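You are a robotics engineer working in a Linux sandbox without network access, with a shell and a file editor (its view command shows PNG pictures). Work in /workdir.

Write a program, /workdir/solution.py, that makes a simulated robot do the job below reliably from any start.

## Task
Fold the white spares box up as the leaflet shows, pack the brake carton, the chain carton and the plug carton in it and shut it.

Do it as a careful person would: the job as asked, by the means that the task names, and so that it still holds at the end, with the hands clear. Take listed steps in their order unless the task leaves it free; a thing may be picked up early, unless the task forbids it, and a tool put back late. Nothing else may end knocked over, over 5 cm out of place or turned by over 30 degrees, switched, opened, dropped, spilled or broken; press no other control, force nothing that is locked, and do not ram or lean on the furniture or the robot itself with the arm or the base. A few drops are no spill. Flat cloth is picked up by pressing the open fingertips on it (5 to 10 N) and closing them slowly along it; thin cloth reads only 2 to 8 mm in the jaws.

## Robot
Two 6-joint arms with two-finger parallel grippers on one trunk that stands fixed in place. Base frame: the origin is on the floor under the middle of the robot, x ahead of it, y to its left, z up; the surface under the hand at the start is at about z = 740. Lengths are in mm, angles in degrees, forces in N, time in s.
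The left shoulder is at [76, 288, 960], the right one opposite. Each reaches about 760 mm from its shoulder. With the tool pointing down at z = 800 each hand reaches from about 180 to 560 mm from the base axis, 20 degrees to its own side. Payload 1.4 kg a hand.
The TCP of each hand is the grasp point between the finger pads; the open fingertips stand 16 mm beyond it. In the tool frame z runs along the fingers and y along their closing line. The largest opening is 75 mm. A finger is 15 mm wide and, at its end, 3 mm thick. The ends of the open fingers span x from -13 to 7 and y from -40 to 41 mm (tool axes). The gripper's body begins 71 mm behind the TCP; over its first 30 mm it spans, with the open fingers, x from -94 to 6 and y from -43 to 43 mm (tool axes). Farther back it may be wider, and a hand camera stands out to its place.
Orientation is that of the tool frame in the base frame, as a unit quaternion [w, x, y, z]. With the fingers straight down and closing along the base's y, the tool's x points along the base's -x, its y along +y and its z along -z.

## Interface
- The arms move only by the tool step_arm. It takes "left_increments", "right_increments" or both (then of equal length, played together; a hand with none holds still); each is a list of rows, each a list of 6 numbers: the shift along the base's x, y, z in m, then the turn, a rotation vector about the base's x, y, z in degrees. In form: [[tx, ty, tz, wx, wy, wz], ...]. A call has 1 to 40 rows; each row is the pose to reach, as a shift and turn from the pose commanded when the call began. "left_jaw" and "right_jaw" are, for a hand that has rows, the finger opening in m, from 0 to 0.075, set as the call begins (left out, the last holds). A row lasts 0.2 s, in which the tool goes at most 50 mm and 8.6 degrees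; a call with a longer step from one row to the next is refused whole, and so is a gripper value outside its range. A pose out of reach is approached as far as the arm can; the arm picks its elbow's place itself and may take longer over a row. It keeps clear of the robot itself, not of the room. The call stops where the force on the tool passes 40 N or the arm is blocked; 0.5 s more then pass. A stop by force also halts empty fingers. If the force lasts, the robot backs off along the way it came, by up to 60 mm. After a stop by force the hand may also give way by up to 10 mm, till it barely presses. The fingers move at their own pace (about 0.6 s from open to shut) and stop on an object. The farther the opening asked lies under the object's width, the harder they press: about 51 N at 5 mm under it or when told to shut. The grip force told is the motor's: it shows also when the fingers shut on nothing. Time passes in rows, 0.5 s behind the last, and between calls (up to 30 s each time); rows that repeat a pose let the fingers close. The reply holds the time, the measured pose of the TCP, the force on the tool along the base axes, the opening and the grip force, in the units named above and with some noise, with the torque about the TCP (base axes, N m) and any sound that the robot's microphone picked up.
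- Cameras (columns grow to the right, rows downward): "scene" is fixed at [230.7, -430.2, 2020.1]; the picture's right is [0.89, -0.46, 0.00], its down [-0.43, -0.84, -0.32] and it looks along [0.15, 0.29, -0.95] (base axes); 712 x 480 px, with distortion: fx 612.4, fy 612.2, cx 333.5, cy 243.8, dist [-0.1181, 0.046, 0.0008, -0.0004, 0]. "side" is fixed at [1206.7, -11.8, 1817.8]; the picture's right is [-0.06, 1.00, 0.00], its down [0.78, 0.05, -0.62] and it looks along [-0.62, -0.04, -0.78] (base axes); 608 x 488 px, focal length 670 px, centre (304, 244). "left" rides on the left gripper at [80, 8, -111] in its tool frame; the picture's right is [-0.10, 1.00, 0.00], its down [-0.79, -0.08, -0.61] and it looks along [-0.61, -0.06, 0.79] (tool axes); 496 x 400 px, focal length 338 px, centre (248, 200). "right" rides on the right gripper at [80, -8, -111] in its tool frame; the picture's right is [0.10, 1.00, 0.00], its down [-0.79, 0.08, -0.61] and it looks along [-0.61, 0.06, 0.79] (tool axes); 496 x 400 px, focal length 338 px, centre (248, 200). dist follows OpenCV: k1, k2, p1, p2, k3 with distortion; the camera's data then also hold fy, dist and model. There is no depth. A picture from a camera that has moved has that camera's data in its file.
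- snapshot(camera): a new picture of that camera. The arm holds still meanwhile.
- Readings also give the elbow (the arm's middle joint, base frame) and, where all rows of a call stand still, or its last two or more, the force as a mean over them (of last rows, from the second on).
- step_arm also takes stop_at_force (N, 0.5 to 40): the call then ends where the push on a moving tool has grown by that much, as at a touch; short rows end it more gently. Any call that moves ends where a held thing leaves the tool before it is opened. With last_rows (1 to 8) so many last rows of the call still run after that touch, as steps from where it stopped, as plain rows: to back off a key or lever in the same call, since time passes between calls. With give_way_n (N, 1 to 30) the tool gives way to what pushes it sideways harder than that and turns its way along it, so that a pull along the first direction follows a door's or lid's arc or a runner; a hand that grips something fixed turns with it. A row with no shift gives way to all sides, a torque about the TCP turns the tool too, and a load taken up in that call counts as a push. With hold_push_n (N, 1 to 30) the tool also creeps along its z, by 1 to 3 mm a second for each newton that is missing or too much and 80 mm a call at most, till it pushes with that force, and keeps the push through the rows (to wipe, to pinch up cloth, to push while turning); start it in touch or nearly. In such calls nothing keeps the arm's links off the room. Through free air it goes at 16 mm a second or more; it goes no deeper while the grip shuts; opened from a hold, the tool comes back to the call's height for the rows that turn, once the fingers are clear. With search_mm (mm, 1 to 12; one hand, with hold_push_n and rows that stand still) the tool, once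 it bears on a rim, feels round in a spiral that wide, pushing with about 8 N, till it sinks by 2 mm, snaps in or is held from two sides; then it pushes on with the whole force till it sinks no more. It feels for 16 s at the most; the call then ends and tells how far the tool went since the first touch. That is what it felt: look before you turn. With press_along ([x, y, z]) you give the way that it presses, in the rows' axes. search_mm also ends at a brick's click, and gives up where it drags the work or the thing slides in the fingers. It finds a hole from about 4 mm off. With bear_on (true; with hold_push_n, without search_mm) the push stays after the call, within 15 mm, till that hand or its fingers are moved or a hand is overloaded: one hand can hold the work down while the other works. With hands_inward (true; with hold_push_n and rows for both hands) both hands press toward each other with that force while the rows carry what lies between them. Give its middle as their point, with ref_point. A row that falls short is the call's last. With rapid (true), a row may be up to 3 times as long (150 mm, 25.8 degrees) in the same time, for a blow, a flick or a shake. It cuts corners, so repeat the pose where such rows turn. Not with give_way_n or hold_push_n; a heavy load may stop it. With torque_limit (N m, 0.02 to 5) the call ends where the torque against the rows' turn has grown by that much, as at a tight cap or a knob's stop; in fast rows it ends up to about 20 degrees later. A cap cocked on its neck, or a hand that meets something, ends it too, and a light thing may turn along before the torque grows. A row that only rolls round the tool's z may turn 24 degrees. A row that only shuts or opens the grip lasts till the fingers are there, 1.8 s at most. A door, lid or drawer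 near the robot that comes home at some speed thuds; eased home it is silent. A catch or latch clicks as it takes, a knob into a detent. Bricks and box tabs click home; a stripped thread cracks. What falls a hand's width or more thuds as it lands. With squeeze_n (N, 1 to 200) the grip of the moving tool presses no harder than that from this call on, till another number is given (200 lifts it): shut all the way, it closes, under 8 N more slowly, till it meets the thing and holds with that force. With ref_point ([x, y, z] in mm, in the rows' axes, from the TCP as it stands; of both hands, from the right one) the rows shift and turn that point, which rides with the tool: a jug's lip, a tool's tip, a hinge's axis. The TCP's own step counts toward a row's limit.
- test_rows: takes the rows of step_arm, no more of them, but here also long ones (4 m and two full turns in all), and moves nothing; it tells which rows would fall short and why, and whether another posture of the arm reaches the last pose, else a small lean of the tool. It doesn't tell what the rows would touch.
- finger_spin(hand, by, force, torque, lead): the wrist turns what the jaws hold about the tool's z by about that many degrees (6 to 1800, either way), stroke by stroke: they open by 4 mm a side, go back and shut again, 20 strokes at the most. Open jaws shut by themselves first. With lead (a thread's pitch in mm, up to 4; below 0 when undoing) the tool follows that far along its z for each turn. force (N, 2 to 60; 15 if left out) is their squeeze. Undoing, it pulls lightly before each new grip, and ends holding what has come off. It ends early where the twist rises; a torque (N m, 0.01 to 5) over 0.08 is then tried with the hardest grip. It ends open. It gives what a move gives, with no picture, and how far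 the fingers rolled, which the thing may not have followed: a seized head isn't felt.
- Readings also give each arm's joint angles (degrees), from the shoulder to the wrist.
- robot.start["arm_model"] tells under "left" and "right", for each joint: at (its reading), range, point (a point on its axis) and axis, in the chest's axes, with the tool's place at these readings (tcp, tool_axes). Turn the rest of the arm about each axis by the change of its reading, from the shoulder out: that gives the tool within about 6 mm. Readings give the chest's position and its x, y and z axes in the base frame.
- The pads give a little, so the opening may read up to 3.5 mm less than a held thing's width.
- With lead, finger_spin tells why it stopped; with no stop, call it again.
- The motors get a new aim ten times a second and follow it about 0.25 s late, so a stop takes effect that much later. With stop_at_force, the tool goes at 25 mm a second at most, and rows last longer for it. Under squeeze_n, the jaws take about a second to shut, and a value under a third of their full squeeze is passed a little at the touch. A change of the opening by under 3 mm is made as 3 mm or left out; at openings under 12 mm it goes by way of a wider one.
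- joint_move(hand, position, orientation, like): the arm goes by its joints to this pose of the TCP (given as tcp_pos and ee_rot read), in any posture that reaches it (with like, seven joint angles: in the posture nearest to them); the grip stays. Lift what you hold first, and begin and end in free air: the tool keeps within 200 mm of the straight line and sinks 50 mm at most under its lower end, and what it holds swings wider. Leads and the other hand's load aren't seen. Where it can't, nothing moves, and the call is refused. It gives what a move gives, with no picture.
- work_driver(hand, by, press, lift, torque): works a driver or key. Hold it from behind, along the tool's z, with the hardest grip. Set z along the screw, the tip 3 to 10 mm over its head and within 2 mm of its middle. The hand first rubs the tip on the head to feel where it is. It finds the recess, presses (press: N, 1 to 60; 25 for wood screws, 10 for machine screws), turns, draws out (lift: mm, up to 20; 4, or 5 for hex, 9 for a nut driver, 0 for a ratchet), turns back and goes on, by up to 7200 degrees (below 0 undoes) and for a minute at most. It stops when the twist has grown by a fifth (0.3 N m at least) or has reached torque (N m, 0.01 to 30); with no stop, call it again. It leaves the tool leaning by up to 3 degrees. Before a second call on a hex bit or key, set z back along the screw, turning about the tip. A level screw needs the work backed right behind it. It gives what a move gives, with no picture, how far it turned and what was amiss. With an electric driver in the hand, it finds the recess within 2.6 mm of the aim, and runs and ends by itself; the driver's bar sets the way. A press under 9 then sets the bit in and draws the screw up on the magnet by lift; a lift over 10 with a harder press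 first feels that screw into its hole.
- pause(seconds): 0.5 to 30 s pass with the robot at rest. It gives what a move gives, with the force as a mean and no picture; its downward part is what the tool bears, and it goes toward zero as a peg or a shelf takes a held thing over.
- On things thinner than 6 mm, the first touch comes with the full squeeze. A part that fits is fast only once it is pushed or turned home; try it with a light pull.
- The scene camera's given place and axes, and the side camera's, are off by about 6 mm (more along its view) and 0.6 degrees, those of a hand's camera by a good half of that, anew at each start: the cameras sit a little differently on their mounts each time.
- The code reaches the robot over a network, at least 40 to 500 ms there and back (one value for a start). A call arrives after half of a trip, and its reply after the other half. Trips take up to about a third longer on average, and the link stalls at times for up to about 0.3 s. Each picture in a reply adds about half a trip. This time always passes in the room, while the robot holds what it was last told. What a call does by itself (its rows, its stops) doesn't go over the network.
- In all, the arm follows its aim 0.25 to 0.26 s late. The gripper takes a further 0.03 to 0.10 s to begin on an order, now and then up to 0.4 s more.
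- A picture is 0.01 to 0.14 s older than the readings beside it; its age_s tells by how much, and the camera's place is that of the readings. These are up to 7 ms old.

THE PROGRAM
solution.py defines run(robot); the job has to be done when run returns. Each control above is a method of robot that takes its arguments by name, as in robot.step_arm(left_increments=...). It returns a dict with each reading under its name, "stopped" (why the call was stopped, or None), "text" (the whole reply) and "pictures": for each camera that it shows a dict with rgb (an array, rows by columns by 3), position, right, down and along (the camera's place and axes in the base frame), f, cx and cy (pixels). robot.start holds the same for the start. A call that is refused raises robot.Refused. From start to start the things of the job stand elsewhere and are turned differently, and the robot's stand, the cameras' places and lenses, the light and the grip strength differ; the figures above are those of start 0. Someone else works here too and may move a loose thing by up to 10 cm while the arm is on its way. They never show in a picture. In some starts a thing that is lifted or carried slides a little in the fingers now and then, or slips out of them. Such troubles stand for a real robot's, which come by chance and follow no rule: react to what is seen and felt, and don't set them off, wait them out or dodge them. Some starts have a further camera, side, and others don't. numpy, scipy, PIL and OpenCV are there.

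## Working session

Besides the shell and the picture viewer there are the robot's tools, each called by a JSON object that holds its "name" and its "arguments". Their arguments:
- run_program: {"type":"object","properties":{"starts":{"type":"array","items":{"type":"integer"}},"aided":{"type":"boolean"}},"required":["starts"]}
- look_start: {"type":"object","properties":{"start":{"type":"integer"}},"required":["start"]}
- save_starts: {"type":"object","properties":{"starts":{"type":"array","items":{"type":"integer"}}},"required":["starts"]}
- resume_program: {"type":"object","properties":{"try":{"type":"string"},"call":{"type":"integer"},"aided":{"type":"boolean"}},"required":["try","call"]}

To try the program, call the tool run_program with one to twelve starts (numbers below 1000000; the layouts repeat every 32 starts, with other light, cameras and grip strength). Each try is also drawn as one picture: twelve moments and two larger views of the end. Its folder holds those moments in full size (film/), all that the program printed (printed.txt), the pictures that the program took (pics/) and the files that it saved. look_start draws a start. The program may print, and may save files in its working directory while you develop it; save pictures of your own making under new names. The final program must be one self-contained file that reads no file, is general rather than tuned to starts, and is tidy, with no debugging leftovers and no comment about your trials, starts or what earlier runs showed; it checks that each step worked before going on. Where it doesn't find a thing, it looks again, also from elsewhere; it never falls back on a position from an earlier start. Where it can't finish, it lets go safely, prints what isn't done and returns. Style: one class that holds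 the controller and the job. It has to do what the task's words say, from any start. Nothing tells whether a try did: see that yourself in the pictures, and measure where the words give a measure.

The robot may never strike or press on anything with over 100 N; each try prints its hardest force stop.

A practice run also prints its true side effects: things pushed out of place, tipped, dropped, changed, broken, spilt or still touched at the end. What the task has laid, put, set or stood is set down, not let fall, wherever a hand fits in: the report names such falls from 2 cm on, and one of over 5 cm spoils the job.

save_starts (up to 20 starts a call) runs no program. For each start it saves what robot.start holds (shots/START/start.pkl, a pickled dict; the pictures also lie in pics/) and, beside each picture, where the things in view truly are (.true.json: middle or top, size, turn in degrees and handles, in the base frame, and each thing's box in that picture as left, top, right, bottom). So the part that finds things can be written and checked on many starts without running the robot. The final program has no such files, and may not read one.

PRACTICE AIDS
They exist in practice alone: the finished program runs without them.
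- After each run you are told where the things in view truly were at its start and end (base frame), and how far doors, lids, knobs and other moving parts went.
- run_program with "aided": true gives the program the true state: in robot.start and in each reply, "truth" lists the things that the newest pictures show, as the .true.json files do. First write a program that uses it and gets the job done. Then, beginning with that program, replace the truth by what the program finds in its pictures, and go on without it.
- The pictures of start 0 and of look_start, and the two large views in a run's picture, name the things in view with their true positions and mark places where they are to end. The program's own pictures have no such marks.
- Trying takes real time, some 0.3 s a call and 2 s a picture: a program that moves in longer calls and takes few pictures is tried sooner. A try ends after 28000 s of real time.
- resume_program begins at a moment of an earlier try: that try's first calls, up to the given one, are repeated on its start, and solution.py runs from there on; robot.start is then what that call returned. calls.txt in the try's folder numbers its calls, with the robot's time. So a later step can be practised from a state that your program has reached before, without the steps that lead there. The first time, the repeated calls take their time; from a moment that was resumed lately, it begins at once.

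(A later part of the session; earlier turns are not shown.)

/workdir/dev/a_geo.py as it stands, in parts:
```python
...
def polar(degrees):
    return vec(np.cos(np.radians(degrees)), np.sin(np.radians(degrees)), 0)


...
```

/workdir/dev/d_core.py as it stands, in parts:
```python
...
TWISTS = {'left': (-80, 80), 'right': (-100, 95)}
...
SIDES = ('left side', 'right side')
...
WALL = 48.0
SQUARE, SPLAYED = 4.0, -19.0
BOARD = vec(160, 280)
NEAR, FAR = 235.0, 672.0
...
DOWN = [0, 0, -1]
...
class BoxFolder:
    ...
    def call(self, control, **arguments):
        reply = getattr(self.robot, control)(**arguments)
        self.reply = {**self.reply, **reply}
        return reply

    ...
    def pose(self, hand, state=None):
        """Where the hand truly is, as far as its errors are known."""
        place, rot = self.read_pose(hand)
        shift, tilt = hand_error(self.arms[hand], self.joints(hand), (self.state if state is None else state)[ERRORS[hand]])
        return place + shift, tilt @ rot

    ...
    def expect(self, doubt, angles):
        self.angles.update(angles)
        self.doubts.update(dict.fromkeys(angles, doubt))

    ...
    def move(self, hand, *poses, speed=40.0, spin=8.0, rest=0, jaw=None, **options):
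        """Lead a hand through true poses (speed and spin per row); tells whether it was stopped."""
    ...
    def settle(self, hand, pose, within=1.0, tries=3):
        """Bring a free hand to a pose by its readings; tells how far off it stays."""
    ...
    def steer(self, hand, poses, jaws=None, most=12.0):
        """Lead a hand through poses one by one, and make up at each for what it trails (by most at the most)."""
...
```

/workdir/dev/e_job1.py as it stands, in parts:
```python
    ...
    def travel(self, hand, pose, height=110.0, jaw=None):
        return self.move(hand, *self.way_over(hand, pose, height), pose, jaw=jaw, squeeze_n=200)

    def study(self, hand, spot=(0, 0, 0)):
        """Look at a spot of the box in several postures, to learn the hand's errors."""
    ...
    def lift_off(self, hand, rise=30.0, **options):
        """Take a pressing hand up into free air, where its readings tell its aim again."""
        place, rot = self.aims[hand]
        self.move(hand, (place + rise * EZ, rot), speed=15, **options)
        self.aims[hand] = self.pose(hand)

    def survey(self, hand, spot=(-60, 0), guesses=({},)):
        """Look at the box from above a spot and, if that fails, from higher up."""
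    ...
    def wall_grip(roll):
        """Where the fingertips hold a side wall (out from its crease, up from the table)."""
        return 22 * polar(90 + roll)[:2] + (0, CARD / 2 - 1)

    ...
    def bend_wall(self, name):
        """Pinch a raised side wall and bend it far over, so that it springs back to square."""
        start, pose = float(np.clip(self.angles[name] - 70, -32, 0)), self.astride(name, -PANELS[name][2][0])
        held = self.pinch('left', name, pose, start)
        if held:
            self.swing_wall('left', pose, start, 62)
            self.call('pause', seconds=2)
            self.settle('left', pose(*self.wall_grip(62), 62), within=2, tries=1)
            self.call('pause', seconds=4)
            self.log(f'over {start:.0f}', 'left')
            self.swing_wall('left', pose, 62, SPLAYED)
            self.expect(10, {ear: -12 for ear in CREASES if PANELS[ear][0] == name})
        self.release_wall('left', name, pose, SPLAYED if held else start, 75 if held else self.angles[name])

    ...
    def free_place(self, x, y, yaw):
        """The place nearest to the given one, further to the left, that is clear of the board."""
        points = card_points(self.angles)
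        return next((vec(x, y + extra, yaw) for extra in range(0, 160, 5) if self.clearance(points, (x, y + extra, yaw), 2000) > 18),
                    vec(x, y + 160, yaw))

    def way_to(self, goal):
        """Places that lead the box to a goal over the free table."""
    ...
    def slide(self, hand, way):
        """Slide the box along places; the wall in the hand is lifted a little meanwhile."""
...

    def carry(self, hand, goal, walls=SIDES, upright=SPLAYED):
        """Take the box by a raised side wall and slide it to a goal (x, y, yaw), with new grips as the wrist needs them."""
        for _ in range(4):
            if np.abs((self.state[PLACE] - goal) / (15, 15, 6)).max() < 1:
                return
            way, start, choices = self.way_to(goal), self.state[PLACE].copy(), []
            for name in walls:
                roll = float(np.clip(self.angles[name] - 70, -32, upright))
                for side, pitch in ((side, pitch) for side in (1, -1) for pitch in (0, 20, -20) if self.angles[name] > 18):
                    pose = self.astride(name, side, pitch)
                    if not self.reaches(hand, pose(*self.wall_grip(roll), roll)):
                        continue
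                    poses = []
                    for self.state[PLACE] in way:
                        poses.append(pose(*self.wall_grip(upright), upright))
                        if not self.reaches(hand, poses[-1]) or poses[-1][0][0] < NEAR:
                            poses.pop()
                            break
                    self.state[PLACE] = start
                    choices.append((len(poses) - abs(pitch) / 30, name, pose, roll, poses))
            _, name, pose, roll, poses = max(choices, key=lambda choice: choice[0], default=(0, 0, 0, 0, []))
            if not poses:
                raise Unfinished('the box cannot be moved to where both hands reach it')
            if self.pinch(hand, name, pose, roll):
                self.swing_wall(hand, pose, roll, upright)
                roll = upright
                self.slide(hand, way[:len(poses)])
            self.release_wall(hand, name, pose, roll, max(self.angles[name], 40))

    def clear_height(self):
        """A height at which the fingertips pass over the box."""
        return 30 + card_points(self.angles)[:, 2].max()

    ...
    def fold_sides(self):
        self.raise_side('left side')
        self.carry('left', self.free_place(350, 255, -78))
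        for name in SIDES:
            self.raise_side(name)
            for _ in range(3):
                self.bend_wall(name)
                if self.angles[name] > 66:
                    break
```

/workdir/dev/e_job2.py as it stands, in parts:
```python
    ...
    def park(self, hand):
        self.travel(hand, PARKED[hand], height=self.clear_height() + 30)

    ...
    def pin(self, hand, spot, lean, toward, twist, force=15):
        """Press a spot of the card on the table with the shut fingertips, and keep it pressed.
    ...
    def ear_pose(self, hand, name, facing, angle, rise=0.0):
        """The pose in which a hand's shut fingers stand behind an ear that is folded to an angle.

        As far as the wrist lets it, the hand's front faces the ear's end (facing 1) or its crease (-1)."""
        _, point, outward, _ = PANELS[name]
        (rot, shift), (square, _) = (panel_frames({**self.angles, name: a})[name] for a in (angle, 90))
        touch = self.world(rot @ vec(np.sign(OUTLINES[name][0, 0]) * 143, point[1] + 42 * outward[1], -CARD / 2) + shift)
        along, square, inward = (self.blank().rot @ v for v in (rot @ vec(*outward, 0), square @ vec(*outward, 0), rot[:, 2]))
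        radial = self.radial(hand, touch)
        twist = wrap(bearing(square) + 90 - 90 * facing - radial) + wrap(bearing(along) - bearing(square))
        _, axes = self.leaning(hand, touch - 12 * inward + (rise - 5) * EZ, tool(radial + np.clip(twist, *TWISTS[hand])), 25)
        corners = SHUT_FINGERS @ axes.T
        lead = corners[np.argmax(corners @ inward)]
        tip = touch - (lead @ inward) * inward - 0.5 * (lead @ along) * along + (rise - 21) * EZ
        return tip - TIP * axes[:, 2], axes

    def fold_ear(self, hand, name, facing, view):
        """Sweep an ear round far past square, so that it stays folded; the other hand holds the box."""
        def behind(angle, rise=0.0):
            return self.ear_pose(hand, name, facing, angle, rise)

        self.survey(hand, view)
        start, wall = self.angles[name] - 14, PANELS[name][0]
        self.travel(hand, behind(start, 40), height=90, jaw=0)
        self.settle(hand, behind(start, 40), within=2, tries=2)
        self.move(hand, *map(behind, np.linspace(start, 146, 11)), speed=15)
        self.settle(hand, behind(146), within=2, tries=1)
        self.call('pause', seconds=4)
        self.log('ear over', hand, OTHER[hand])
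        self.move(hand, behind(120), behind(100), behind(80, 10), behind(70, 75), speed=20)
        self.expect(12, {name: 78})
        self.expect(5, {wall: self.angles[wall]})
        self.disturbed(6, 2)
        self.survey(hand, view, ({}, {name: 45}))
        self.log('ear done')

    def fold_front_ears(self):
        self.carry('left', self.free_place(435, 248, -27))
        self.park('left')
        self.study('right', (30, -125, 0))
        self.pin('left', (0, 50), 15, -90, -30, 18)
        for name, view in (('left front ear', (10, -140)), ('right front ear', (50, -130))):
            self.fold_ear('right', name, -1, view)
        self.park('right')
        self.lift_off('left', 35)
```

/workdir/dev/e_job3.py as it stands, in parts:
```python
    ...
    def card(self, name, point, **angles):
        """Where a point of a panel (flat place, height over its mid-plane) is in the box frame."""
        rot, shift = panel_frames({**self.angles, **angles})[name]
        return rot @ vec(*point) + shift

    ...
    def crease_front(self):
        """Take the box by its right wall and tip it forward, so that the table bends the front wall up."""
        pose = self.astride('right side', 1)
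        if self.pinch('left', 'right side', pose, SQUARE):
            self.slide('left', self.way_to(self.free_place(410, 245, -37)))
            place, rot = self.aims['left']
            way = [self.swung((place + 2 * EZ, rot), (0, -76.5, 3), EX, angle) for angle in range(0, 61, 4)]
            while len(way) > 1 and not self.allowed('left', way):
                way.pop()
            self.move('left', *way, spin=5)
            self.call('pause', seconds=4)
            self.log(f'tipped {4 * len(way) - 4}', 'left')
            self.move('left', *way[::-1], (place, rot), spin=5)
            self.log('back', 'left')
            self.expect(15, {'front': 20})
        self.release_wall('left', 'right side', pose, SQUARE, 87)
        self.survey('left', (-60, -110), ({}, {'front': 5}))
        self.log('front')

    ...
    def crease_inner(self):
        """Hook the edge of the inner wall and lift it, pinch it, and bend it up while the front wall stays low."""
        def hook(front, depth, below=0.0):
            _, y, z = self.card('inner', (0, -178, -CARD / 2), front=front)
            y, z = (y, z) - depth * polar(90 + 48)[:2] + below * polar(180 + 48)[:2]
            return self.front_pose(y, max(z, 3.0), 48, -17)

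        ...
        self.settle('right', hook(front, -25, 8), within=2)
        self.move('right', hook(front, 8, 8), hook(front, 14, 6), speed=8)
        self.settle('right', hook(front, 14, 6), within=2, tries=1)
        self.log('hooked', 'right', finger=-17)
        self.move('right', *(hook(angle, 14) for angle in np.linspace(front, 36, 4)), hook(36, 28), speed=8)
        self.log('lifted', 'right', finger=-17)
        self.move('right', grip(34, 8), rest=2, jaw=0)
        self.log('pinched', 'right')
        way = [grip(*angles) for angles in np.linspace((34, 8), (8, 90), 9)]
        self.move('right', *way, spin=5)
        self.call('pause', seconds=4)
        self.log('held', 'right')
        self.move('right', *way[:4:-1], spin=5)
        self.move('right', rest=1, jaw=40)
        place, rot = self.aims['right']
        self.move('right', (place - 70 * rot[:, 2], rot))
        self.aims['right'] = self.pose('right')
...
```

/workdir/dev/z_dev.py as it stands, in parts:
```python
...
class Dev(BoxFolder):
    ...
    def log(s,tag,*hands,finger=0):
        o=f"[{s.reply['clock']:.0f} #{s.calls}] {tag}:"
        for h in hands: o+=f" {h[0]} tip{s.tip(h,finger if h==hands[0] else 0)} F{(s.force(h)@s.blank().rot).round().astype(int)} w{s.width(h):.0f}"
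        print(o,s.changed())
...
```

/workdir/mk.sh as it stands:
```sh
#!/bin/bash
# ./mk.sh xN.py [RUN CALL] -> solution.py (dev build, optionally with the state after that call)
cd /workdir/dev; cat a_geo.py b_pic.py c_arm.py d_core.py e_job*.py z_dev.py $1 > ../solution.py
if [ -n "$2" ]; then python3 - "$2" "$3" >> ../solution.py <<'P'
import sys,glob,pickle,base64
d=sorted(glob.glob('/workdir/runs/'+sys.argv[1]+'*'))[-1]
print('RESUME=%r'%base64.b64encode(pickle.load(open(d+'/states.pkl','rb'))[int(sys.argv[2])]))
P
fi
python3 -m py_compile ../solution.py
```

{"name": "resume_program", "arguments": {"try": "051_start4", "call": 123, "aided": true}}

```text
start 4: the program ran to its end; ended at 365 s after 101 calls; force stops 0; side effects: spares box is still touched; picture: runs/056_start4/film.png
truly, at the start (base frame, mm): white spares box middle [410.0, 186.0, 741.0], turned -98.0 degrees; brake carton middle [234.0, -101.0, 762.0], turned -72.0 degrees; white spares box inside top [412.0, 186.0, 743.0], turned -98.0 degrees; chain carton middle [316.0, -80.0, 761.0], turned -82.0 degrees; plug carton middle [399.0, -60.0, 763.0], turned -73.0 degrees; spares board middle [311.0, -82.0, 746.0], turned -76.0 degrees; white spares box front wall middle [310.0, 201.0, 741.0], turned to -0.0 degrees (shut 90.0, open 0.0); white spares box right front ear middle [291.0, 82.0, 741.0], turned to -0.0 degrees (shut 90.0, open 0.0); white spares box wall top middle [283.0, 205.0, 741.0], turned to -0.0 degrees (shut 90.0, open 0.0); white spares box inner wall middle [257.0, 208.0, 741.0], turned to -0.0 degrees (shut 90.0, open 0.0); white spares box right side middle [393.0, 67.0, 741.0], turned to 0.0 degrees (shut 90.0, open 0.0); white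 spares box left front ear middle [326.0, 320.0, 741.0], turned to -0.0 degrees (shut 90.0, open 0.0); white spares box left side middle [427.0, 305.0, 741.0], turned to 0.0 degrees (shut 90.0, open 0.0); white spares box back wall middle [510.0, 171.0, 741.0], turned to -0.0 degrees (shut 90.0, open 0.0); white spares box right back ear middle [492.0, 52.0, 741.0], turned to 0.0 degrees (shut 90.0, open 0.0); white spares box left back ear middle [527.0, 291.0, 741.0], turned to 0.0 degrees (shut 90.0, open 0.0)
truly, at the end (base frame, mm): white spares box middle [418.0, 249.0, 741.0], turned -36.0 degrees; brake carton middle [234.0, -101.0, 762.0], turned -72.0 degrees; white spares box inside top [419.0, 251.0, 743.0], turned -36.0 degrees; chain carton middle [316.0, -81.0, 761.0], turned -82.0 degrees; plug carton middle [399.0, -60.0, 763.0], turned -73.0 degrees; white spares box back wall middle [478.0, 331.0, 742.0], turned to 0.2 degrees (shut 90.0, open 0.0); white spares box left side middle [340.0, 306.0, 766.0], turned to 89.0 degrees (shut 90.0, open 0.0); white spares box left back ear middle [392.0, 391.0, 765.0], turned to -15.4 degrees (shut 90.0, open 0.0); white spares box right side middle [498.0, 192.0, 766.0], turned to 87.2 degrees (shut 90.0, open 0.0); white spares box right back ear middle [561.0, 268.0, 765.0], turned to -14.8 degrees (shut 90.0, open 0.0); white spares box inner wall middle [336.0, 136.0, 777.0], turned to 44.5 degrees (shut 90.0, open 0.0); white spares box lid middle [534.0, 408.0, 742.0], turned to -0.2 degrees (shut 90.0, open 0.0); white spares box right front ear middle [429.0, 147.0, 767.0], turned to 83.1 degrees (shut 90.0, open 0.0); white spares box front wall middle [360.0, 169.0, 748.0], turned to 15.8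 degrees (shut 90.0, open 0.0); white spares box wall top middle [344.0, 147.0, 756.0], turned to 1.4 degrees (shut 90.0, open 0.0); white spares box left lid wing middle [446.0, 475.0, 742.0], turned to 1.0 degrees (shut 90.0, open 0.0)
truly, parts that move: white spares box front wall turns from 90 (shut) to 0 (open) degrees: -0 at the start, -0.2 to 47.9 on the way, 15.8 at the end; white spares box right front ear turns from 90 (shut) to 0 (open) degrees: -0 at the start, -14.4 to 151.7 on the way, 83.1 at the end; white spares box wall top turns from 90 (shut) to 0 (open) degrees: -0 at the start, -0.3 to 7.4 on the way, 1.4 at the end; white spares box inner wall turns from 90 (shut) to 0 (open) degrees: -0 at the start, -0 to 86.9 on the way, 44.5 at the end; white spares box right side turns from 90 (shut) to 0 (open) degrees: 0 at the start, 0 to 92.1 on the way, 87.2 at the end; white spares box left front ear turns from 90 (shut) to 0 (open) degrees: -0 at the start, -29 to -0 on the way, -28.9 at the end; white spares box left side turns from 90 (shut) to 0 (open) degrees: 0 at the start, 0 to 128.1 on the way, 89 at the end; white spares box back wall turns from 90 (shut) to 0 (open) degrees: -0 at the start, -1.3 to 3.6 on the way, 0.2 at the end
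[193 #129] pinched: l tip[97.5 -0.2 25.6] F[-2 -2  1] w2 rs=85 box(341, 248, -77, 0)
[199 #133] let go: rs=72 rbe=-15 box(342, 246, -77, 0)
[206 #140] pinched: l tip[-95.3  -2.1  26.4] F[0 1 1] w2 rs=73 lfe=-15 ls=70 lbe=-18 box(345, 233, -76, 0)
[214 #144] carried [435. 253. -27.]: l tip[-99.7  -2.3  26.7] F[0 1 2] w2 ls=70 lbe=-15 box(441, 245, -26, 1)
[218 #147] let go: ls=73 box(441, 245, -26, 0)
   #161 stopped in row 2 (left hand): touch
[241 #162] pinned: l tip[ 2.3 53.1  1.1] F[ 1  1 20] w0 rfe=-14
   #168 right hand SHORT: row 2 (row 2: the arm would meet the robot's body; short by 10.0 mm and 0.0 degrees)
[256 #170] ear over: r tip[-77.7 -39.3  32.4] F[-2  4  0] w0 l tip[ 3.4 51.7  1.2] F[ 1  2 20] w0 ls=128
[262 #173] ear done: ls=89
[280 #180] ear over: r tip[ 74.9 -36.3  27.6] F[3 7 0] w0 l tip[ 3.2 51.1  1.1] F[ 1  1 19] w0 rfe=146
[285 #183] ear done: rfe=83 rs=72
[298 #190] pinched: l tip[106.2   1.1  25.5] F[1 1 4] w2 rs=92 box(449, 243, -27, 0)
[302 #193] carried [410. 245. -37.]: l tip[106.3   0.9  30.3] F[-3 -1  2] w2  box(416, 232, -37, 2)
[310 #196] tipped 60: l tip[106.7 -60.4  86.9] F[-5  2  4] w2 fw=48 rfe=88 wt=5 iw=3 ls=111 bw=-1 box(396, 204, -40, 56)
[314 #197] back: l tip[102.5   4.4  31.4] F[ 0 -1  3] w2 fw=17 rfe=85 wt=1 iw=1 rs=91 ls=89 bw=3 box(414, 237, -37, 3)
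[317 #200] let go: fw=18 rfe=83 rs=89 lfe=-29 bw=-0 box(414, 237, -37, 0)
   #201 look l FAILED (np.int64(91), np.float64(0.57))
[324 #205] front: lw=1
   #209 stopped in row 6 (left hand): touch
[334 #210] pinned: l tip[ 0.3 52.5  1.5] F[-2  0 16] w0 
   #213 right hand SHORT: row 14 (row 14: joint 4 at its end (1 is at the shoulder); short by 5.0 mm and 8.0 degrees)
[346 #215] hooked: r tip[  29.9 -165.4   20.8] F[ 0 -4  3] w34 
[348 #216] lifted: r tip[  29.7 -142.8   37.8] F[ 0 -5  2] w34 fw=32 wt=2
[349 #217] pinched: r tip[  30.1 -137.2   43.7] F[0 2 0] w2 fw=36 iw=3 rs=88
[358 #219] held: r tip[  31.1 -107.6   24.9] F[  3 -14   0] w2 fw=2 wt=5 iw=84 box(420, 250, -35, 0)
[365 #224] inner: fw=16 wt=1 iw=44 box(418, 249, -36, 0)
```

```bash
cd /workdir; python3 - <<'E'
def sub(f,a,b):
    s=open(f).read(); assert s.count(a)==1,(f,a,s.count(a)); open(f,'w').write(s.replace(a,b))
f='dev/e_job1.py'
sub('dev/d_core.py',"SQUARE, SPLAYED = 4.0, -19.0\n","SQUARE = 4.0\n")
sub(f,"62, SPLAYED)","62, 0)")
sub(f,"pose, SPLAYED if held else start, 75 if held","pose, 0 if held else start, 87 if held")
sub(f,"walls=SIDES, upright=SPLAYED):","walls=SIDES):")
s=open(f).read().replace("-32, upright))","-32, SQUARE))").replace("wall_grip(upright), upright)","wall_grip(SQUARE), SQUARE)").replace("roll, upright)\n                roll = upright","roll, SQUARE)\n                roll = SQUARE"); open(f,'w').write(s)
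sub(f,"""                self.bend_wall(name)
                if self.angles[name] > 66:
                    break
""","""                if self.angles[name] < 83:
                    self.bend_wall(name)
""")
s=open('dev/e_job2.py').read()
a=s.index("    def fold_front_ears(self")
s=s[:a]+'''    def fold_front_ears(self):
        for name, place, view in (('left front ear', (455, 240, -15), (0, -140)), ('right front ear', (410, 245, -37), (50, -130))):
            self.carry('left', self.free_place(*place), ['left side'])
            if not self.mounts['right']:
                self.park('left')
                self.study('right', (10, -125, 0))
            self.pin('left', (0, 50), 15, -90, -30, 18)
            self.fold_ear('right', name, -1, view)
            self.park('right')
            self.lift_off('left', 35)
'''
s=s.replace("self.angles[name] - 14,","self.angles[name] - 20,").replace("np.clip(twist, *TWISTS[hand])), 25)","np.clip(twist, *TWISTS[hand])), 20)")
s=s.replace("""        self.move(hand, *map(behind, np.linspace(start, 146, 11)), speed=15)
""","""        self.move(hand, behind(start, -6), speed=15)
        self.log('ear start', hand)
        self.move(hand, *(behind(angle, np.interp(angle, (60, 120), (-6, 0))) for angle in np.linspace(start, 146, 11)), speed=15)
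""")
open('dev/e_job2.py','w').write(s)
s=open('dev/e_job3.py').read()
s=s.replace("            self.slide('left', self.way_to(self.free_place(410, 245, -37)))\n            place, rot = self.aims['left']\n","            place, rot = self.aims['left'] = self.pose('left')\n")
s=s.replace("90 + 48","90 + 43").replace("180 + 48","180 + 43").replace("3.0), 48,","3.0), 43,").replace("(8, 90), 9)","(14, 88), 9)")
open('dev/e_job3.py','w').write(s)
E
cat > dev/x2.py <<'E'
def job(s):
    s.fold_front_ears()
    s.crease_front()
    s.pin('left',(0,50),15,-90,-30)
    s.survey('right',(40,-170))
    s.crease_inner()
    s.park('right'); s.lift_off('left',35)
    s.carry('left', s.free_place(380, 195, -40), ['left side'])
    s.pin('left',(-30,40),20,-125,0,20)
    s.survey('right',(40,-150)); s.log('ready')
E
./mk.sh x2.py 051 123
```

```text
(no output)
```

{"name": "resume_program", "arguments": {"try": "051_start4", "call": 123, "aided": true}}

```text
start 4: the program ran to its end; ended at 417 s after 129 calls; force stops 0; side effects: spares box is still touched; picture: runs/057_start4/film.png
truly, at the start (base frame, mm): white spares box middle [410.0, 186.0, 741.0], turned -98.0 degrees; brake carton middle [234.0, -101.0, 762.0], turned -72.0 degrees; white spares box inside top [412.0, 186.0, 743.0], turned -98.0 degrees; chain carton middle [316.0, -80.0, 761.0], turned -82.0 degrees; plug carton middle [399.0, -60.0, 763.0], turned -73.0 degrees; spares board middle [311.0, -82.0, 746.0], turned -76.0 degrees; white spares box front wall middle [310.0, 201.0, 741.0], turned to -0.0 degrees (shut 90.0, open 0.0); white spares box right front ear middle [291.0, 82.0, 741.0], turned to -0.0 degrees (shut 90.0, open 0.0); white spares box wall top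 middle [283.0, 205.0, 741.0], turned to -0.0 degrees (shut 90.0, open 0.0); white spares box inner wall middle [257.0, 208.0, 741.0], turned to -0.0 degrees (shut 90.0, open 0.0); white spares box right side middle [393.0, 67.0, 741.0], turned to 0.0 degrees (shut 90.0, open 0.0); white spares box left front ear middle [326.0, 320.0, 741.0], turned to -0.0 degrees (shut 90.0, open 0.0); white spares box left side middle [427.0, 305.0, 741.0], turned to 0.0 degrees (shut 90.0, open 0.0); white spares box back wall middle [510.0, 171.0, 741.0], turned to -0.0 degrees (shut 90.0, open 0.0); white spares box right back ear middle [492.0, 52.0, 741.0], turned to 0.0 degrees (shut 90.0, open 0.0); white spares box left back ear middle [527.0, 291.0, 741.0], turned to 0.0 degrees (shut 90.0, open 0.0)
truly, at the end (base frame, mm): white spares box middle [382.0, 202.0, 741.0], turned -39.0 degrees; brake carton middle [234.0, -101.0, 762.0], turned -72.0 degrees; white spares box inside top [383.0, 203.0, 743.0], turned -39.0 degrees; chain carton middle [316.0, -81.0, 761.0], turned -82.0 degrees; plug carton middle [399.0, -60.0, 763.0], turned -73.0 degrees; white spares box back wall middle [445.0, 280.0, 741.0], turned to 0.1 degrees (shut 90.0, open 0.0); white spares box left side middle [307.0, 262.0, 766.0], turned to 89.5 degrees (shut 90.0, open 0.0); white spares box left back ear middle [361.0, 345.0, 765.0], turned to -19.9 degrees (shut 90.0, open 0.0); white spares box left front ear middle [280.0, 183.0, 766.0], turned to 79.0 degrees (shut 90.0, open 0.0); white spares box right side middle [458.0, 140.0, 766.0], turned to 87.3 degrees (shut 90.0, open 0.0); white spares box right back ear middle [526.0, 212.0, 765.0], turned to -17.7 degrees (shut 90.0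, open 0.0); white spares box inner wall middle [292.0, 89.0, 771.0], turned to 42.8 degrees (shut 90.0, open 0.0); white spares box front wall middle [319.0, 123.0, 746.0], turned to 10.1 degrees (shut 90.0, open 0.0); white spares box lid middle [505.0, 355.0, 742.0], turned to -0.0 degrees (shut 90.0, open 0.0); white spares box right front ear middle [387.0, 99.0, 767.0], turned to 82.8 degrees (shut 90.0, open 0.0); white spares box wall top middle [302.0, 102.0, 751.0], turned to 1.3 degrees (shut 90.0, open 0.0)
truly, parts that move: white spares box front wall turns from 90 (shut) to 0 (open) degrees: -0 at the start, -0.4 to 58.5 on the way, 10.1 at the end; white spares box right front ear turns from 90 (shut) to 0 (open) degrees: -0 at the start, -17.6 to 143 on the way, 82.8 at the end; white spares box wall top turns from 90 (shut) to 0 (open) degrees: -0 at the start, -0 to 6.1 on the way, 1.3 at the end; white spares box inner wall turns from 90 (shut) to 0 (open) degrees: -0 at the start, -0 to 90.9 on the way, 42.8 at the end; white spares box right side turns from 90 (shut) to 0 (open) degrees: 0 at the start, 0 to 92 on the way, 87.3 at the end; white spares box left front ear turns from 90 (shut) to 0 (open) degrees: -0 at the start, -19.9 to 138.6 on the way, 79 at the end; white spares box left side turns from 90 (shut) to 0 (open) degrees: 0 at the start, 0 to 93.6 on the way, 89.5 at the end; white spares box back wall turns from 90 (shut) to 0 (open) degrees: -0 at the start, -1.3 to 0.3 on the way, 0.1 at the end
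7 #135] let go: ls=89 box(456, 234, -15, 0)
   #149 stopped in row 2 (left hand): touch
[230 #150] pinned: l tip[ 4.5 53.1  0.6] F[-2 -1 19] w0 
[237 #156] ear start: r tip[-128.6  -92.4   22.7] F[ 0 -3  2] w0 
[247 #159] ear over: r tip[-48.2 -47.8  27.8] F[1 4 3] w0 l tip[ 4.7 52.8  0.9] F[-1  0 20] w0 lfe=139 ls=93
[253 #162] ear done: lfe=80 ls=89
[266 #168] pinched: l tip[-96.3   1.3  27.7] F[-4 -1  2] w2 ls=92 box(459, 233, -15, 0)
[272 #172] carried [410. 245. -37.]: l tip[-93.1   1.8  29.3] F[ 0 -1  4] w2  box(414, 235, -37, 0)
[275 #175] let go: ls=90
   #179 stopped in row 5 (left hand): touch
[284 #180] pinned: l tip[-1.3 53.1  0.8] F[ 0  1 21] w0 
[293 #185] ear start: r tip[134.  -93.8  17.5] F[ 0 -6  2] w0 
[304 #188] ear over: r tip[ 55.5 -38.5  29.2] F[-1 -5  2] w0 l tip[-6.3 50.2  1. ] F[ 1  2 19] w0 rfe=143 rs=84
[310 #191] ear done: rfe=83 rs=81
[325 #200] pinched: l tip[100.3   0.7  27.8] F[1 0 3] w2 rs=92 box(417, 231, -37, 0)
[333 #203] tipped 60: l tip[100.4 -60.5  85.1] F[-1  0  3] w2 fw=58 rfe=89 wt=1 lfe=84 ls=84 bw=-1 box(400, 204, -39, 60)
[337 #204] back: l tip[98.6  1.4 29.6] F[1 0 2] w2 fw=30 lfe=80 bw=0 box(416, 232, -36, 1)
[340 #207] let go: rfe=83 rs=89 box(416, 232, -36, 0)
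   #208 look l FAILED (np.int64(93), np.float64(0.6))
[348 #212] front: 
   #215 stopped in row 6 (left hand): touch
[356 #216] pinned: l tip[-0.2 51.   0.9] F[ 0  1 15] w0 
[366 #221] hooked: r tip[  29.4 -161.    38.3] F[ 0 -2  1] w34 
[368 #222] lifted: r tip[  29.9 -143.7   38.1] F[ 0 -5  3] w34 fw=34 iw=1
[369 #223] pinched: r tip[  30.6 -135.8   45. ] F[0 3 1] w2 fw=37 rs=87 box(416, 231, -37, 0)
   #224 right hand SHORT: row 17 (row 17: joint 4 at its end (1 is at the shoulder); short by 5.0 mm and 6.0 degrees)
[378 #225] held: r tip[  32.8 -108.6   30.7] F[  2 -11   2] w2 fw=10 wt=6 iw=75 box(422, 243, -34, 0)
   #226 right hand SHORT: row 1 (row 1: the arm can't take that pose from this posture; short by 2.0 mm and 3.0 degrees)
   #228 right hand SHORT: row 1 (row 1: joint 4 at its end (1 is at the shoulder); short by 25.0 mm and 0.0 degrees)
[384 #230] inner: fw=19 wt=1 iw=43
[396 #237] pinched: l tip[-101.4    0.4   23.8] F[-1 -1  4] w2 fw=2 ls=92 box(421, 243, -34, 0)
[401 #241] carried [380. 205. -40.]: l tip[-97.8  -1.3  27.4] F[-1  1  3] w2  box(382, 202, -39, 1)
[404 #244] let go: fw=10 ls=90 box(382, 202, -39, 0)
   #249 stopped in row 5 (left hand): touch
[413 #250] pinned: l tip[-29.6  42.2   1.7] F[ 0  1 17] w0 
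[417 #252] ready:
```

```bash
cd /workdir
cat > dev/x2.py <<'E'
def job(s):
    R='right'; pose=s.front_pose; w=38; f=w/2
    def on(fw,iw,back=0):
        _,y,z=s.card('inner',(0,-158.8,-1.5-back),front=fw,top=3,inner=iw)
        return pose(y,z,30,f)
    fw,iw=s.angles['front'],s.angles['inner']; print(fw,iw)
    s.travel(R,pose(-178,42,30,f),height=s.clear_height(),jaw=w)
    s.settle(R,on(fw,iw,10),within=2)
    s.steer(R,[on(*a) for a in ((22,46),(32,50),(44,54),(55,58),(65,64),(74,72),(81,82),(86,94),(89,110))])
    s.steer(R,[pose(-80,32,22,-f),pose(-80,26,14,-f)],[38,36])
    s.steer(R,[pose(-79,22,6,-13),pose(-79,20,0,-8),pose(-73.5,20,0,0)],[26,16,0],most=8)
    s.call('pause',seconds=2); s.log('shut',R)
    s.move(R,rest=2,jaw=40); s.move(R,pose(-73.5,110,0,0),jaw=40); s.call('snapshot',camera='right'); s.log('open',R)
E
./mk.sh x2.py 057 252
```

```text
(no output)
```

{"name": "resume_program", "arguments": {"try": "057_start4", "call": 252, "aided": true}}

```text
start 4: the program ran to its end; ended at 446 s after 22 calls; force stops 0; side effects: spares box is still touched; picture: runs/058_start4/film.png
truly, at the start (base frame, mm): white spares box middle [410.0, 186.0, 741.0], turned -98.0 degrees; brake carton middle [234.0, -101.0, 762.0], turned -72.0 degrees; white spares box inside top [412.0, 186.0, 743.0], turned -98.0 degrees; chain carton middle [316.0, -80.0, 761.0], turned -82.0 degrees; plug carton middle [399.0, -60.0, 763.0], turned -73.0 degrees; spares board middle [311.0, -82.0, 746.0], turned -76.0 degrees; white spares box front wall middle [310.0, 201.0, 741.0], turned to -0.0 degrees (shut 90.0, open 0.0); white spares box right front ear middle [291.0, 82.0, 741.0], turned to -0.0 degrees (shut 90.0, open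 0.0); white spares box wall top middle [283.0, 205.0, 741.0], turned to -0.0 degrees (shut 90.0, open 0.0); white spares box inner wall middle [257.0, 208.0, 741.0], turned to -0.0 degrees (shut 90.0, open 0.0); white spares box right side middle [393.0, 67.0, 741.0], turned to 0.0 degrees (shut 90.0, open 0.0); white spares box left front ear middle [326.0, 320.0, 741.0], turned to -0.0 degrees (shut 90.0, open 0.0); white spares box left side middle [427.0, 305.0, 741.0], turned to 0.0 degrees (shut 90.0, open 0.0); white spares box back wall middle [510.0, 171.0, 741.0], turned to -0.0 degrees (shut 90.0, open 0.0); white spares box right back ear middle [492.0, 52.0, 741.0], turned to 0.0 degrees (shut 90.0, open 0.0); white spares box left back ear middle [527.0, 291.0, 741.0], turned to 0.0 degrees (shut 90.0, open 0.0)
truly, at the end (base frame, mm): white spares box middle [382.0, 202.0, 741.0], turned -39.0 degrees; brake carton middle [234.0, -101.0, 762.0], turned -72.0 degrees; white spares box inside top [383.0, 203.0, 743.0], turned -39.0 degrees; chain carton middle [316.0, -81.0, 761.0], turned -82.0 degrees; plug carton middle [399.0, -60.0, 763.0], turned -73.0 degrees; white spares box back wall middle [445.0, 280.0, 741.0], turned to 0.2 degrees (shut 90.0, open 0.0); white spares box left side middle [306.0, 262.0, 766.0], turned to 89.5 degrees (shut 90.0, open 0.0); white spares box left back ear middle [361.0, 345.0, 765.0], turned to -19.9 degrees (shut 90.0, open 0.0); white spares box right front ear middle [387.0, 99.0, 766.0], turned to 82.9 degrees (shut 90.0, open 0.0); white spares box inner wall middle [301.0, 101.0, 775.0], turned to 82.9 degrees (shut 90.0, open 0.0); white spares box front wall middle [319.0, 123.0, 746.0], turned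 to 10.2 degrees (shut 90.0, open 0.0); white spares box wall top middle [302.0, 102.0, 751.0], turned to 1.0 degrees (shut 90.0, open 0.0); white spares box left front ear middle [280.0, 183.0, 766.0], turned to 80.4 degrees (shut 90.0, open 0.0); white spares box right side middle [458.0, 141.0, 766.0], turned to 88.7 degrees (shut 90.0, open 0.0); white spares box right back ear middle [526.0, 213.0, 765.0], turned to -17.7 degrees (shut 90.0, open 0.0); white spares box lid middle [504.0, 355.0, 742.0], turned to -0.2 degrees (shut 90.0, open 0.0)
truly, parts that move: white spares box front wall turns from 90 (shut) to 0 (open) degrees: -0 at the start, -0.4 to 58.5 on the way, 10.2 at the end; white spares box right front ear turns from 90 (shut) to 0 (open) degrees: -0 at the start, -0 to 121.7 on the way, 82.9 at the end; white spares box wall top turns from 90 (shut) to 0 (open) degrees: -0 at the start, -0.7 to 10.5 on the way, 1 at the end; white spares box inner wall turns from 90 (shut) to 0 (open) degrees: -0 at the start, -0 to 147 on the way, 82.9 at the end; white spares box right side turns from 90 (shut) to 0 (open) degrees: 0 at the start, 0 to 92.3 on the way, 88.7 at the end; white spares box left front ear turns from 90 (shut) to 0 (open) degrees: -0 at the start, -19.9 to 138.6 on the way, 80.4 at the end; white spares box left side turns from 90 (shut) to 0 (open) degrees: 0 at the start, 0 to 93.6 on the way, 89.5 at the end; white spares box back wall turns from 90 (shut) to 0 (open) degrees: -0 at the start, -1.3 to 0.3 on the way, 0.2 at the end
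14.777450299618273 36.59271098158645
   #253 right hand SHORT: row 15 (row 15: joint 4 at its end (1 is at the shoulder); short by 5.0 mm and 6.0 degrees)
[426 #257] steer: r tip[  30.6 -173.    27.7] F[-1  0 -3] w38 wt=-1 iw=34
[427 #258] steer: r tip[  30.2 -160.8   39.5] F[ 1 -1 -2] w38 fw=12 iw=35
[429 #259] steer: r tip[  29.1 -145.7   48.8] F[ 1 -5  1] w38 fw=18 wt=1 iw=43 box(382, 201, -39, 0)
[430 #260] steer: r tip[  30.2 -132.6   52.3] F[ 0 -6  1] w38 fw=23 wt=3 iw=53 ls=88
[431 #261] steer: r tip[  28.8 -117.    52.9] F[ 0 -7  1] w38 fw=24 wt=6 iw=74
[432 #262] steer: r tip[  28.8 -103.    51.4] F[ 0 -8  4] w38 fw=29 wt=9 iw=90 ls=87
[433 #263] steer: r tip[ 30.4 -91.7  45.1] F[ 0 -9  5] w38 fw=33 iw=109
[434 #264] steer: r tip[ 28.8 -87.1  41.4] F[  1 -14  14] w38 fw=37 rfe=90 wt=10 iw=116 rs=90 lfe=89 ls=91 box(382, 202, -39, 0)
[435 #265] steer: r tip[ 27.9 -88.8  34.5] F[  6 -19  31] w38 lfe=91
[437 #266] steer: r tip[ 27.9 -87.3  38.4] F[  5 -15  27] w38 rfe=91
[438 #267] steer: r tip[ 28.  -89.3  35.5] F[  5 -10  30] w36 fw=35 rfe=88 iw=117 rs=92 lfe=88 ls=92
[439 #268] steer: r tip[ 27.5 -91.1  35.8] F[ 4 -7 25] w26 fw=32 iw=118
[440 #269] steer: r tip[ 27.8 -91.5  34.9] F[ 5 -3 27] w17 
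[441 #270] steer: r tip[ 25.2 -79.2  17.3] F[0 6 5] w0 fw=11 rfe=90 wt=6 iw=147 lfe=82 ls=90
[444 #271] shut: r tip[ 25.2 -79.2  17.2] F[0 5 5] w0 
[446 #274] open: r tip[ 27.1 -74.  109.9] F[0 0 0] w40 rfe=83 wt=1 iw=83 rs=89 lfe=80
```

```bash
cd /workdir; cat > dev/x2.py <<'E'
def job(s):
    R='right'; pose=s.front_pose
    s.expect(8,{'front':12,'inner':83}); s.aims[R]=s.pose(R)
    def under(fw,back=0):
        _,y,z=s.card('front',(0,-np.interp(fw,(10,50),(122,114)),-np.interp(fw,(10,45),(8,2))),front=fw)
        y,z=(y,max(z,3.5))+back*polar(135)[:2]
        return pose(y,z,43,-35)
    s.travel(R,under(10,60),height=s.clear_height(),jaw=70)
    s.move(R,under(10,15)); s.settle(R,under(10,15),within=2)
    s.steer(R,[under(10,6),under(10),*map(under,(20,35,50,65,78,88))])
    way=[(42,48,34),(34,40,32),(24,33,30),(14,25,28),(6,17,26),(2,12,25)]
    s.steer(R,[pose(-79,z,r,-w/2) for r,w,z in way],[w for r,w,z in way],most=10)
    s.steer(R,[pose(-73.5,24,0,0)],[0],most=8)
    s.call('pause',seconds=2); s.log('shut',R)
    s.move(R,rest=2,jaw=40); s.move(R,pose(-73.5,110,0,0),jaw=40); s.call('snapshot',camera='right'); s.log('open',R)
E
./mk.sh x2.py 058 274
```

```text
(no output)
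```

{"name": "resume_program", "arguments": {"try": "058_start4", "call": 274, "aided": true}}

```text
start 4: the program ran to its end; ended at 475 s after 23 calls; force stops 0; side effects: spares box is still touched; picture: runs/059_start4/film.png
truly, at the start (base frame, mm): white spares box middle [410.0, 186.0, 741.0], turned -98.0 degrees; brake carton middle [234.0, -101.0, 762.0], turned -72.0 degrees; white spares box inside top [412.0, 186.0, 743.0], turned -98.0 degrees; chain carton middle [316.0, -80.0, 761.0], turned -82.0 degrees; plug carton middle [399.0, -60.0, 763.0], turned -73.0 degrees; spares board middle [311.0, -82.0, 746.0], turned -76.0 degrees; white spares box front wall middle [310.0, 201.0, 741.0], turned to -0.0 degrees (shut 90.0, open 0.0); white spares box right front ear middle [291.0, 82.0, 741.0], turned to -0.0 degrees (shut 90.0, open 0.0); white spares box wall top middle [283.0, 205.0, 741.0], turned to -0.0 degrees (shut 90.0, open 0.0); white spares box inner wall middle [257.0, 208.0, 741.0], turned to -0.0 degrees (shut 90.0, open 0.0); white spares box right side middle [393.0, 67.0, 741.0], turned to 0.0 degrees (shut 90.0, open 0.0); white spares box left front ear middle [326.0, 320.0, 741.0], turned to -0.0 degrees (shut 90.0, open 0.0); white spares box left side middle [427.0, 305.0, 741.0], turned to 0.0 degrees (shut 90.0, open 0.0); white spares box back wall middle [510.0, 171.0, 741.0], turned to -0.0 degrees (shut 90.0, open 0.0); white spares box right back ear middle [492.0, 52.0, 741.0], turned to 0.0 degrees (shut 90.0, open 0.0); white spares box left back ear middle [527.0, 291.0, 741.0], turned to 0.0 degrees (shut 90.0, open 0.0)
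truly, at the end (base frame, mm): white spares box middle [383.0, 206.0, 741.0], turned -37.0 degrees; brake carton middle [234.0, -101.0, 762.0], turned -72.0 degrees; white spares box inside top [384.0, 207.0, 743.0], turned -37.0 degrees; chain carton middle [316.0, -81.0, 761.0], turned -82.0 degrees; plug carton middle [399.0, -60.0, 763.0], turned -73.0 degrees; white spares box back wall middle [445.0, 286.0, 741.0], turned to 0.1 degrees (shut 90.0, open 0.0); white spares box left side middle [305.0, 265.0, 766.0], turned to 86.3 degrees (shut 90.0, open 0.0); white spares box left back ear middle [358.0, 349.0, 765.0], turned to -19.9 degrees (shut 90.0, open 0.0); white spares box inner wall middle [308.0, 107.0, 781.0], turned to 82.9 degrees (shut 90.0, open 0.0); white spares box right front ear middle [392.0, 103.0, 767.0], turned to 82.9 degrees (shut 90.0, open 0.0); white spares box wall top middle [307.0, 105.0, 756.0], turned to 1.4 degrees (shut 90.0, open 0.0); white spares box front wall middle [323.0, 126.0, 748.0], turned to 16.8 degrees (shut 90.0, open 0.0); white spares box left front ear middle [281.0, 186.0, 767.0], turned to 80.4 degrees (shut 90.0, open 0.0); white spares box right side middle [461.0, 146.0, 766.0], turned to 86.7 degrees (shut 90.0, open 0.0); white spares box right back ear middle [528.0, 220.0, 765.0], turned to -17.7 degrees (shut 90.0, open 0.0); white spares box lid middle [503.0, 362.0, 742.0], turned to -0.1 degrees (shut 90.0, open 0.0)
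truly, parts that move: white spares box front wall turns from 90 (shut) to 0 (open) degrees: -0 at the start, -0 to 37.5 on the way, 16.8 at the end; white spares box right front ear turns from 90 (shut) to 0 (open) degrees: -0 at the start, -0 to 121.7 on the way, 82.9 at the end; white spares box wall top turns from 90 (shut) to 0 (open) degrees: -0 at the start, -0.7 to 10.5 on the way, 1.4 at the end; white spares box inner wall turns from 90 (shut) to 0 (open) degrees: -0 at the start, -0 to 147 on the way, 82.9 at the end; white spares box right side turns from 90 (shut) to 0 (open) degrees: 0 at the start, 0 to 92.3 on the way, 86.7 at the end; white spares box left front ear turns from 90 (shut) to 0 (open) degrees: -0 at the start, -0 to 90.8 on the way, 80.4 at the end; white spares box left side turns from 90 (shut) to 0 (open) degrees: 0 at the start, 0 to 92 on the way, 86.3 at the end; white spares box back wall turns from 90 (shut) to 0 (open) degrees: -0 at the start, -0 to 0.2 on the way, 0.1 at the end
   #275 right hand SHORT: row 11 (row 11: joint 4 at its end (1 is at the shoulder); short by 3.0 mm and 3.0 degrees)
[453 #279] steer: r tip[  29.6 -129.1    8.5] F[ 0 -4  2] w70 
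[454 #280] steer: r tip[  30.2 -129.2    1.4] F[ 0 -8  2] w70 fw=5
[455 #281] steer: r tip[  29.6 -128.1    4. ] F[ 0 -5 -3] w70 fw=6
[457 #282] steer: r tip[  29.8 -125.5   12.2] F[ 2 -8 -2] w70 fw=14
[458 #283] steer: r tip[  29.8 -123.6   17.2] F[  2 -10   0] w70 fw=19
[459 #284] steer: r tip[  29.8 -121.6   21.5] F[  2 -12   3] w70 fw=24 ls=88
[460 #285] steer: r tip[  29.9 -121.    21.3] F[  2 -17   6] w71 
[461 #286] steer: r tip[  30.3 -121.1   19.5] F[  2 -23   8] w71 fw=23 box(382, 202, -38, 0)
[462 #287] steer: r tip[  30.7 -121.1   12.3] F[  3 -14   6] w49 fw=15 box(383, 204, -38, 0)
[463 #288] steer: r tip[  30.9 -119.1   16.9] F[  1 -17   4] w41 fw=20 box(383, 205, -38, 0)
[464 #289] steer: r tip[  30.5 -116.3   23.1] F[  2 -15   6] w34 fw=28 box(383, 205, -37, 0)
[465 #290] steer: r tip[  30.9 -113.4   28.1] F[  2 -17   4] w25 fw=34 iw=81 ls=87
[467 #291] steer: r tip[  30.6 -112.5   30.5] F[  1 -16   5] w16 fw=36 iw=75 rs=88 box(383, 206, -37, 0)
   #292 stopped in row 2 (right hand): the held thing left the tool; the commanded pose is now the measured one
solution.py:576: RuntimeWarning: divide by zero encountered in scalar divide
  wanted *= min(1.0, most / np.linalg.norm(wanted))
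[470 #293] steer: r tip[  32.1 -119.3   24.1] F[ 1 -2  3] w2 fw=11 iw=89
[472 #294] shut: r tip[  32.  -118.3   23.9] F[ 1 -2  4] w2 
[475 #297] open: r tip[ 30.4 -70.6 106.5] F[-1  6  1] w40 fw=17 iw=83
```

```bash
cd /workdir; sed -i 's/wanted \*= min(1.0, most \/ np.linalg.norm(wanted))/wanted *= most \/ max(most, np.linalg.norm(wanted))/' dev/d_core.py; python3 - <<'E'
s=open('dev/x2.py').read()
s=s.replace("""    s.travel(R,under(10,60),height=s.clear_height(),jaw=70)
    s.move(R,under(10,15)); s.settle(R,under(10,15),within=2)
    s.steer(R,[under(10,6),under(10),*map(under,(20,35,50,65,78,88))])
""","""    s.travel(R,pose(-165,45,40,-35),height=s.clear_height(),jaw=70)
    s.move(R,pose(-146,6,43,-35),speed=15); s.settle(R,pose(-146,3,43,-35),within=1.5)
    s.steer(R,[pose(-132,3,43,-35),under(10),*map(under,(20,35,50,65,78,88))])
""")
open('dev/x2.py','w').write(s)
E
./mk.sh x2.py 058 274
```

```text
(no output)
```

{"name": "resume_program", "arguments": {"try": "058_start4", "call": 274, "aided": true}}

```text
start 4: the program ran to its end; ended at 474 s after 22 calls; force stops 0; side effects: spares box is still touched; picture: runs/060_start4/film.png
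truly, at the start (base frame, mm): white spares box middle [410.0, 186.0, 741.0], turned -98.0 degrees; brake carton middle [234.0, -101.0, 762.0], turned -72.0 degrees; white spares box inside top [412.0, 186.0, 743.0], turned -98.0 degrees; chain carton middle [316.0, -80.0, 761.0], turned -82.0 degrees; plug carton middle [399.0, -60.0, 763.0], turned -73.0 degrees; spares board middle [311.0, -82.0, 746.0], turned -76.0 degrees; white spares box front wall middle [310.0, 201.0, 741.0], turned to -0.0 degrees (shut 90.0, open 0.0); white spares box right front ear middle [291.0, 82.0, 741.0], turned to -0.0 degrees (shut 90.0, open 0.0); white spares box wall top middle [283.0, 205.0, 741.0], turned to -0.0 degrees (shut 90.0, open 0.0); white spares box inner wall middle [257.0, 208.0, 741.0], turned to -0.0 degrees (shut 90.0, open 0.0); white spares box right side middle [393.0, 67.0, 741.0], turned to 0.0 degrees (shut 90.0, open 0.0); white spares box left front ear middle [326.0, 320.0, 741.0], turned to -0.0 degrees (shut 90.0, open 0.0); white spares box left side middle [427.0, 305.0, 741.0], turned to 0.0 degrees (shut 90.0, open 0.0); white spares box back wall middle [510.0, 171.0, 741.0], turned to -0.0 degrees (shut 90.0, open 0.0); white spares box right back ear middle [492.0, 52.0, 741.0], turned to 0.0 degrees (shut 90.0, open 0.0); white spares box left back ear middle [527.0, 291.0, 741.0], turned to 0.0 degrees (shut 90.0, open 0.0)
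truly, at the end (base frame, mm): white spares box middle [382.0, 202.0, 741.0], turned -39.0 degrees; brake carton middle [234.0, -101.0, 762.0], turned -72.0 degrees; white spares box inside top [383.0, 203.0, 743.0], turned -39.0 degrees; chain carton middle [316.0, -81.0, 761.0], turned -82.0 degrees; plug carton middle [399.0, -60.0, 763.0], turned -73.0 degrees; white spares box back wall middle [444.0, 280.0, 742.0], turned to 0.3 degrees (shut 90.0, open 0.0); white spares box inner wall middle [328.0, 135.0, 794.0], turned to 83.6 degrees (shut 90.0, open 0.0); white spares box left side middle [305.0, 263.0, 766.0], turned to 87.4 degrees (shut 90.0, open 0.0); white spares box left back ear middle [360.0, 345.0, 765.0], turned to -19.9 degrees (shut 90.0, open 0.0); white spares box wall top middle [315.0, 118.0, 783.0], turned to 23.7 degrees (shut 90.0, open 0.0); white spares box right front ear middle [388.0, 100.0, 767.0], turned to 85.3 degrees (shut 90.0, open 0.0); white spares box front wall middle [324.0, 130.0, 761.0], turned to 51.8 degrees (shut 90.0, open 0.0); white spares box right side middle [458.0, 141.0, 766.0], turned to 87.4 degrees (shut 90.0, open 0.0); white spares box right back ear middle [526.0, 213.0, 765.0], turned to -17.7 degrees (shut 90.0, open 0.0); white spares box lid middle [504.0, 355.0, 742.0], turned to -0.3 degrees (shut 90.0, open 0.0); white spares box left lid wing middle [420.0, 426.0, 742.0], turned to 0.3 degrees (shut 90.0, open 0.0)
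truly, parts that move: white spares box front wall turns from 90 (shut) to 0 (open) degrees: -0 at the start, -0 to 90.6 on the way, 51.8 at the end; white spares box right front ear turns from 90 (shut) to 0 (open) degrees: -0 at the start, -0 to 90 on the way, 85.3 at the end; white spares box wall top turns from 90 (shut) to 0 (open) degrees: -0 at the start, -0 to 52 on the way, 23.7 at the end; white spares box inner wall turns from 90 (shut) to 0 (open) degrees: -0 at the start, -0 to 126.6 on the way, 83.6 at the end; white spares box right side turns from 90 (shut) to 0 (open) degrees: 0 at the start, 0 to 88.7 on the way, 87.4 at the end; white spares box left front ear turns from 90 (shut) to 0 (open) degrees: -0 at the start, -0 to 90 on the way, 85.3 at the end; white spares box left side turns from 90 (shut) to 0 (open) degrees: 0 at the start, 0 to 89.5 on the way, 87.4 at the end; white spares box back wall turns from 90 (shut) to 0 (open) degrees: -0 at the start, -0 to 0.3 on the way, 0.3 at the end
[452 #278] steer: r tip[  29.2 -129.3    5.4] F[ 1 -3  2] w70 
[452 #279] steer: r tip[  29.9 -124.2    1.7] F[ 1 -4  3] w70 
[454 #280] steer: r tip[  30.3 -121.6    7.3] F[ 1  0 -2] w70 fw=17
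[455 #281] steer: r tip[  29.9 -116.9   18.6] F[ 1 -1 -5] w70 fw=30 ls=87
[456 #282] steer: r tip[  29.6 -107.6   26. ] F[ 1 -8  1] w70 fw=43 rs=87 lfe=82 ls=86
[457 #283] steer: r tip[  29.8 -101.2   31.2] F[ 1 -8  1] w70 fw=51 rfe=84 lfe=83
[458 #284] steer: r tip[ 29.7 -94.8  34.3] F[ 0 -8 -2] w70 fw=60 rfe=86 rs=86 lfe=84 ls=84
[459 #285] steer: r tip[ 29.5 -84.5  37.4] F[ 0 -8  3] w70 fw=76 rfe=88 lfe=87
[460 #286] steer: r tip[ 30.8 -77.2  37.2] F[ 0 -2  3] w48 fw=87 rfe=89 lfe=89
[461 #287] steer: r tip[ 29.3 -77.8  36.5] F[ 0 -7  2] w40 iw=85
[462 #288] steer: r tip[ 29.7 -75.5  32.3] F[ 0 -7  4] w33 fw=90 wt=3 iw=103
[464 #289] steer: r tip[ 28.5 -75.8  31.1] F[ 0 -7  4] w24 wt=5 iw=123
[466 #290] steer: r tip[ 29.4 -75.7  30.5] F[ 1 -6  8] w18 wt=17 iw=126 ls=86
[467 #291] steer: r tip[ 28.7 -76.   29.6] F[ 1  2 14] w14 wt=27
[468 #292] steer: r tip[ 28.3 -76.2  29.3] F[ 2 -5 14] w12 wt=37 rs=87 ls=87
[471 #293] shut: r tip[ 28.1 -71.7  29.1] F[ 2 -4 12] w8 wt=52 iw=124 lfe=90
[474 #296] open: r tip[ 26.8 -70.3 109.1] F[ 0 -2  0] w40 fw=52 rfe=85 wt=24 iw=84 lfe=85
```

```bash
cd /workdir
cat > dev/x2.py <<'E'
def job(s):
    R='right'; pose=s.front_pose
    way=[(14,26,26),(8,21,18),(3,17,11),(0,15,7)]
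    s.steer(R,[pose(-79,z,r,-w/2) for r,w,z in way],[w for r,w,z in way],most=10)
    s.steer(R,[pose(-73.5,7,0,0)],[0],most=10)
    s.call('pause',seconds=2); s.log('shut',R)
    s.move(R,rest=8,hold_push_n=25,press_along=DOWN); s.log('pushed',R)
    s.lift_off(R,0,jaw=40); s.move(R,pose(-73.5,110,0,0),jaw=40); s.call('snapshot',camera='right'); s.log('open',R)
E
./mk.sh x2.py 060 288
```

```text
(no output)
```

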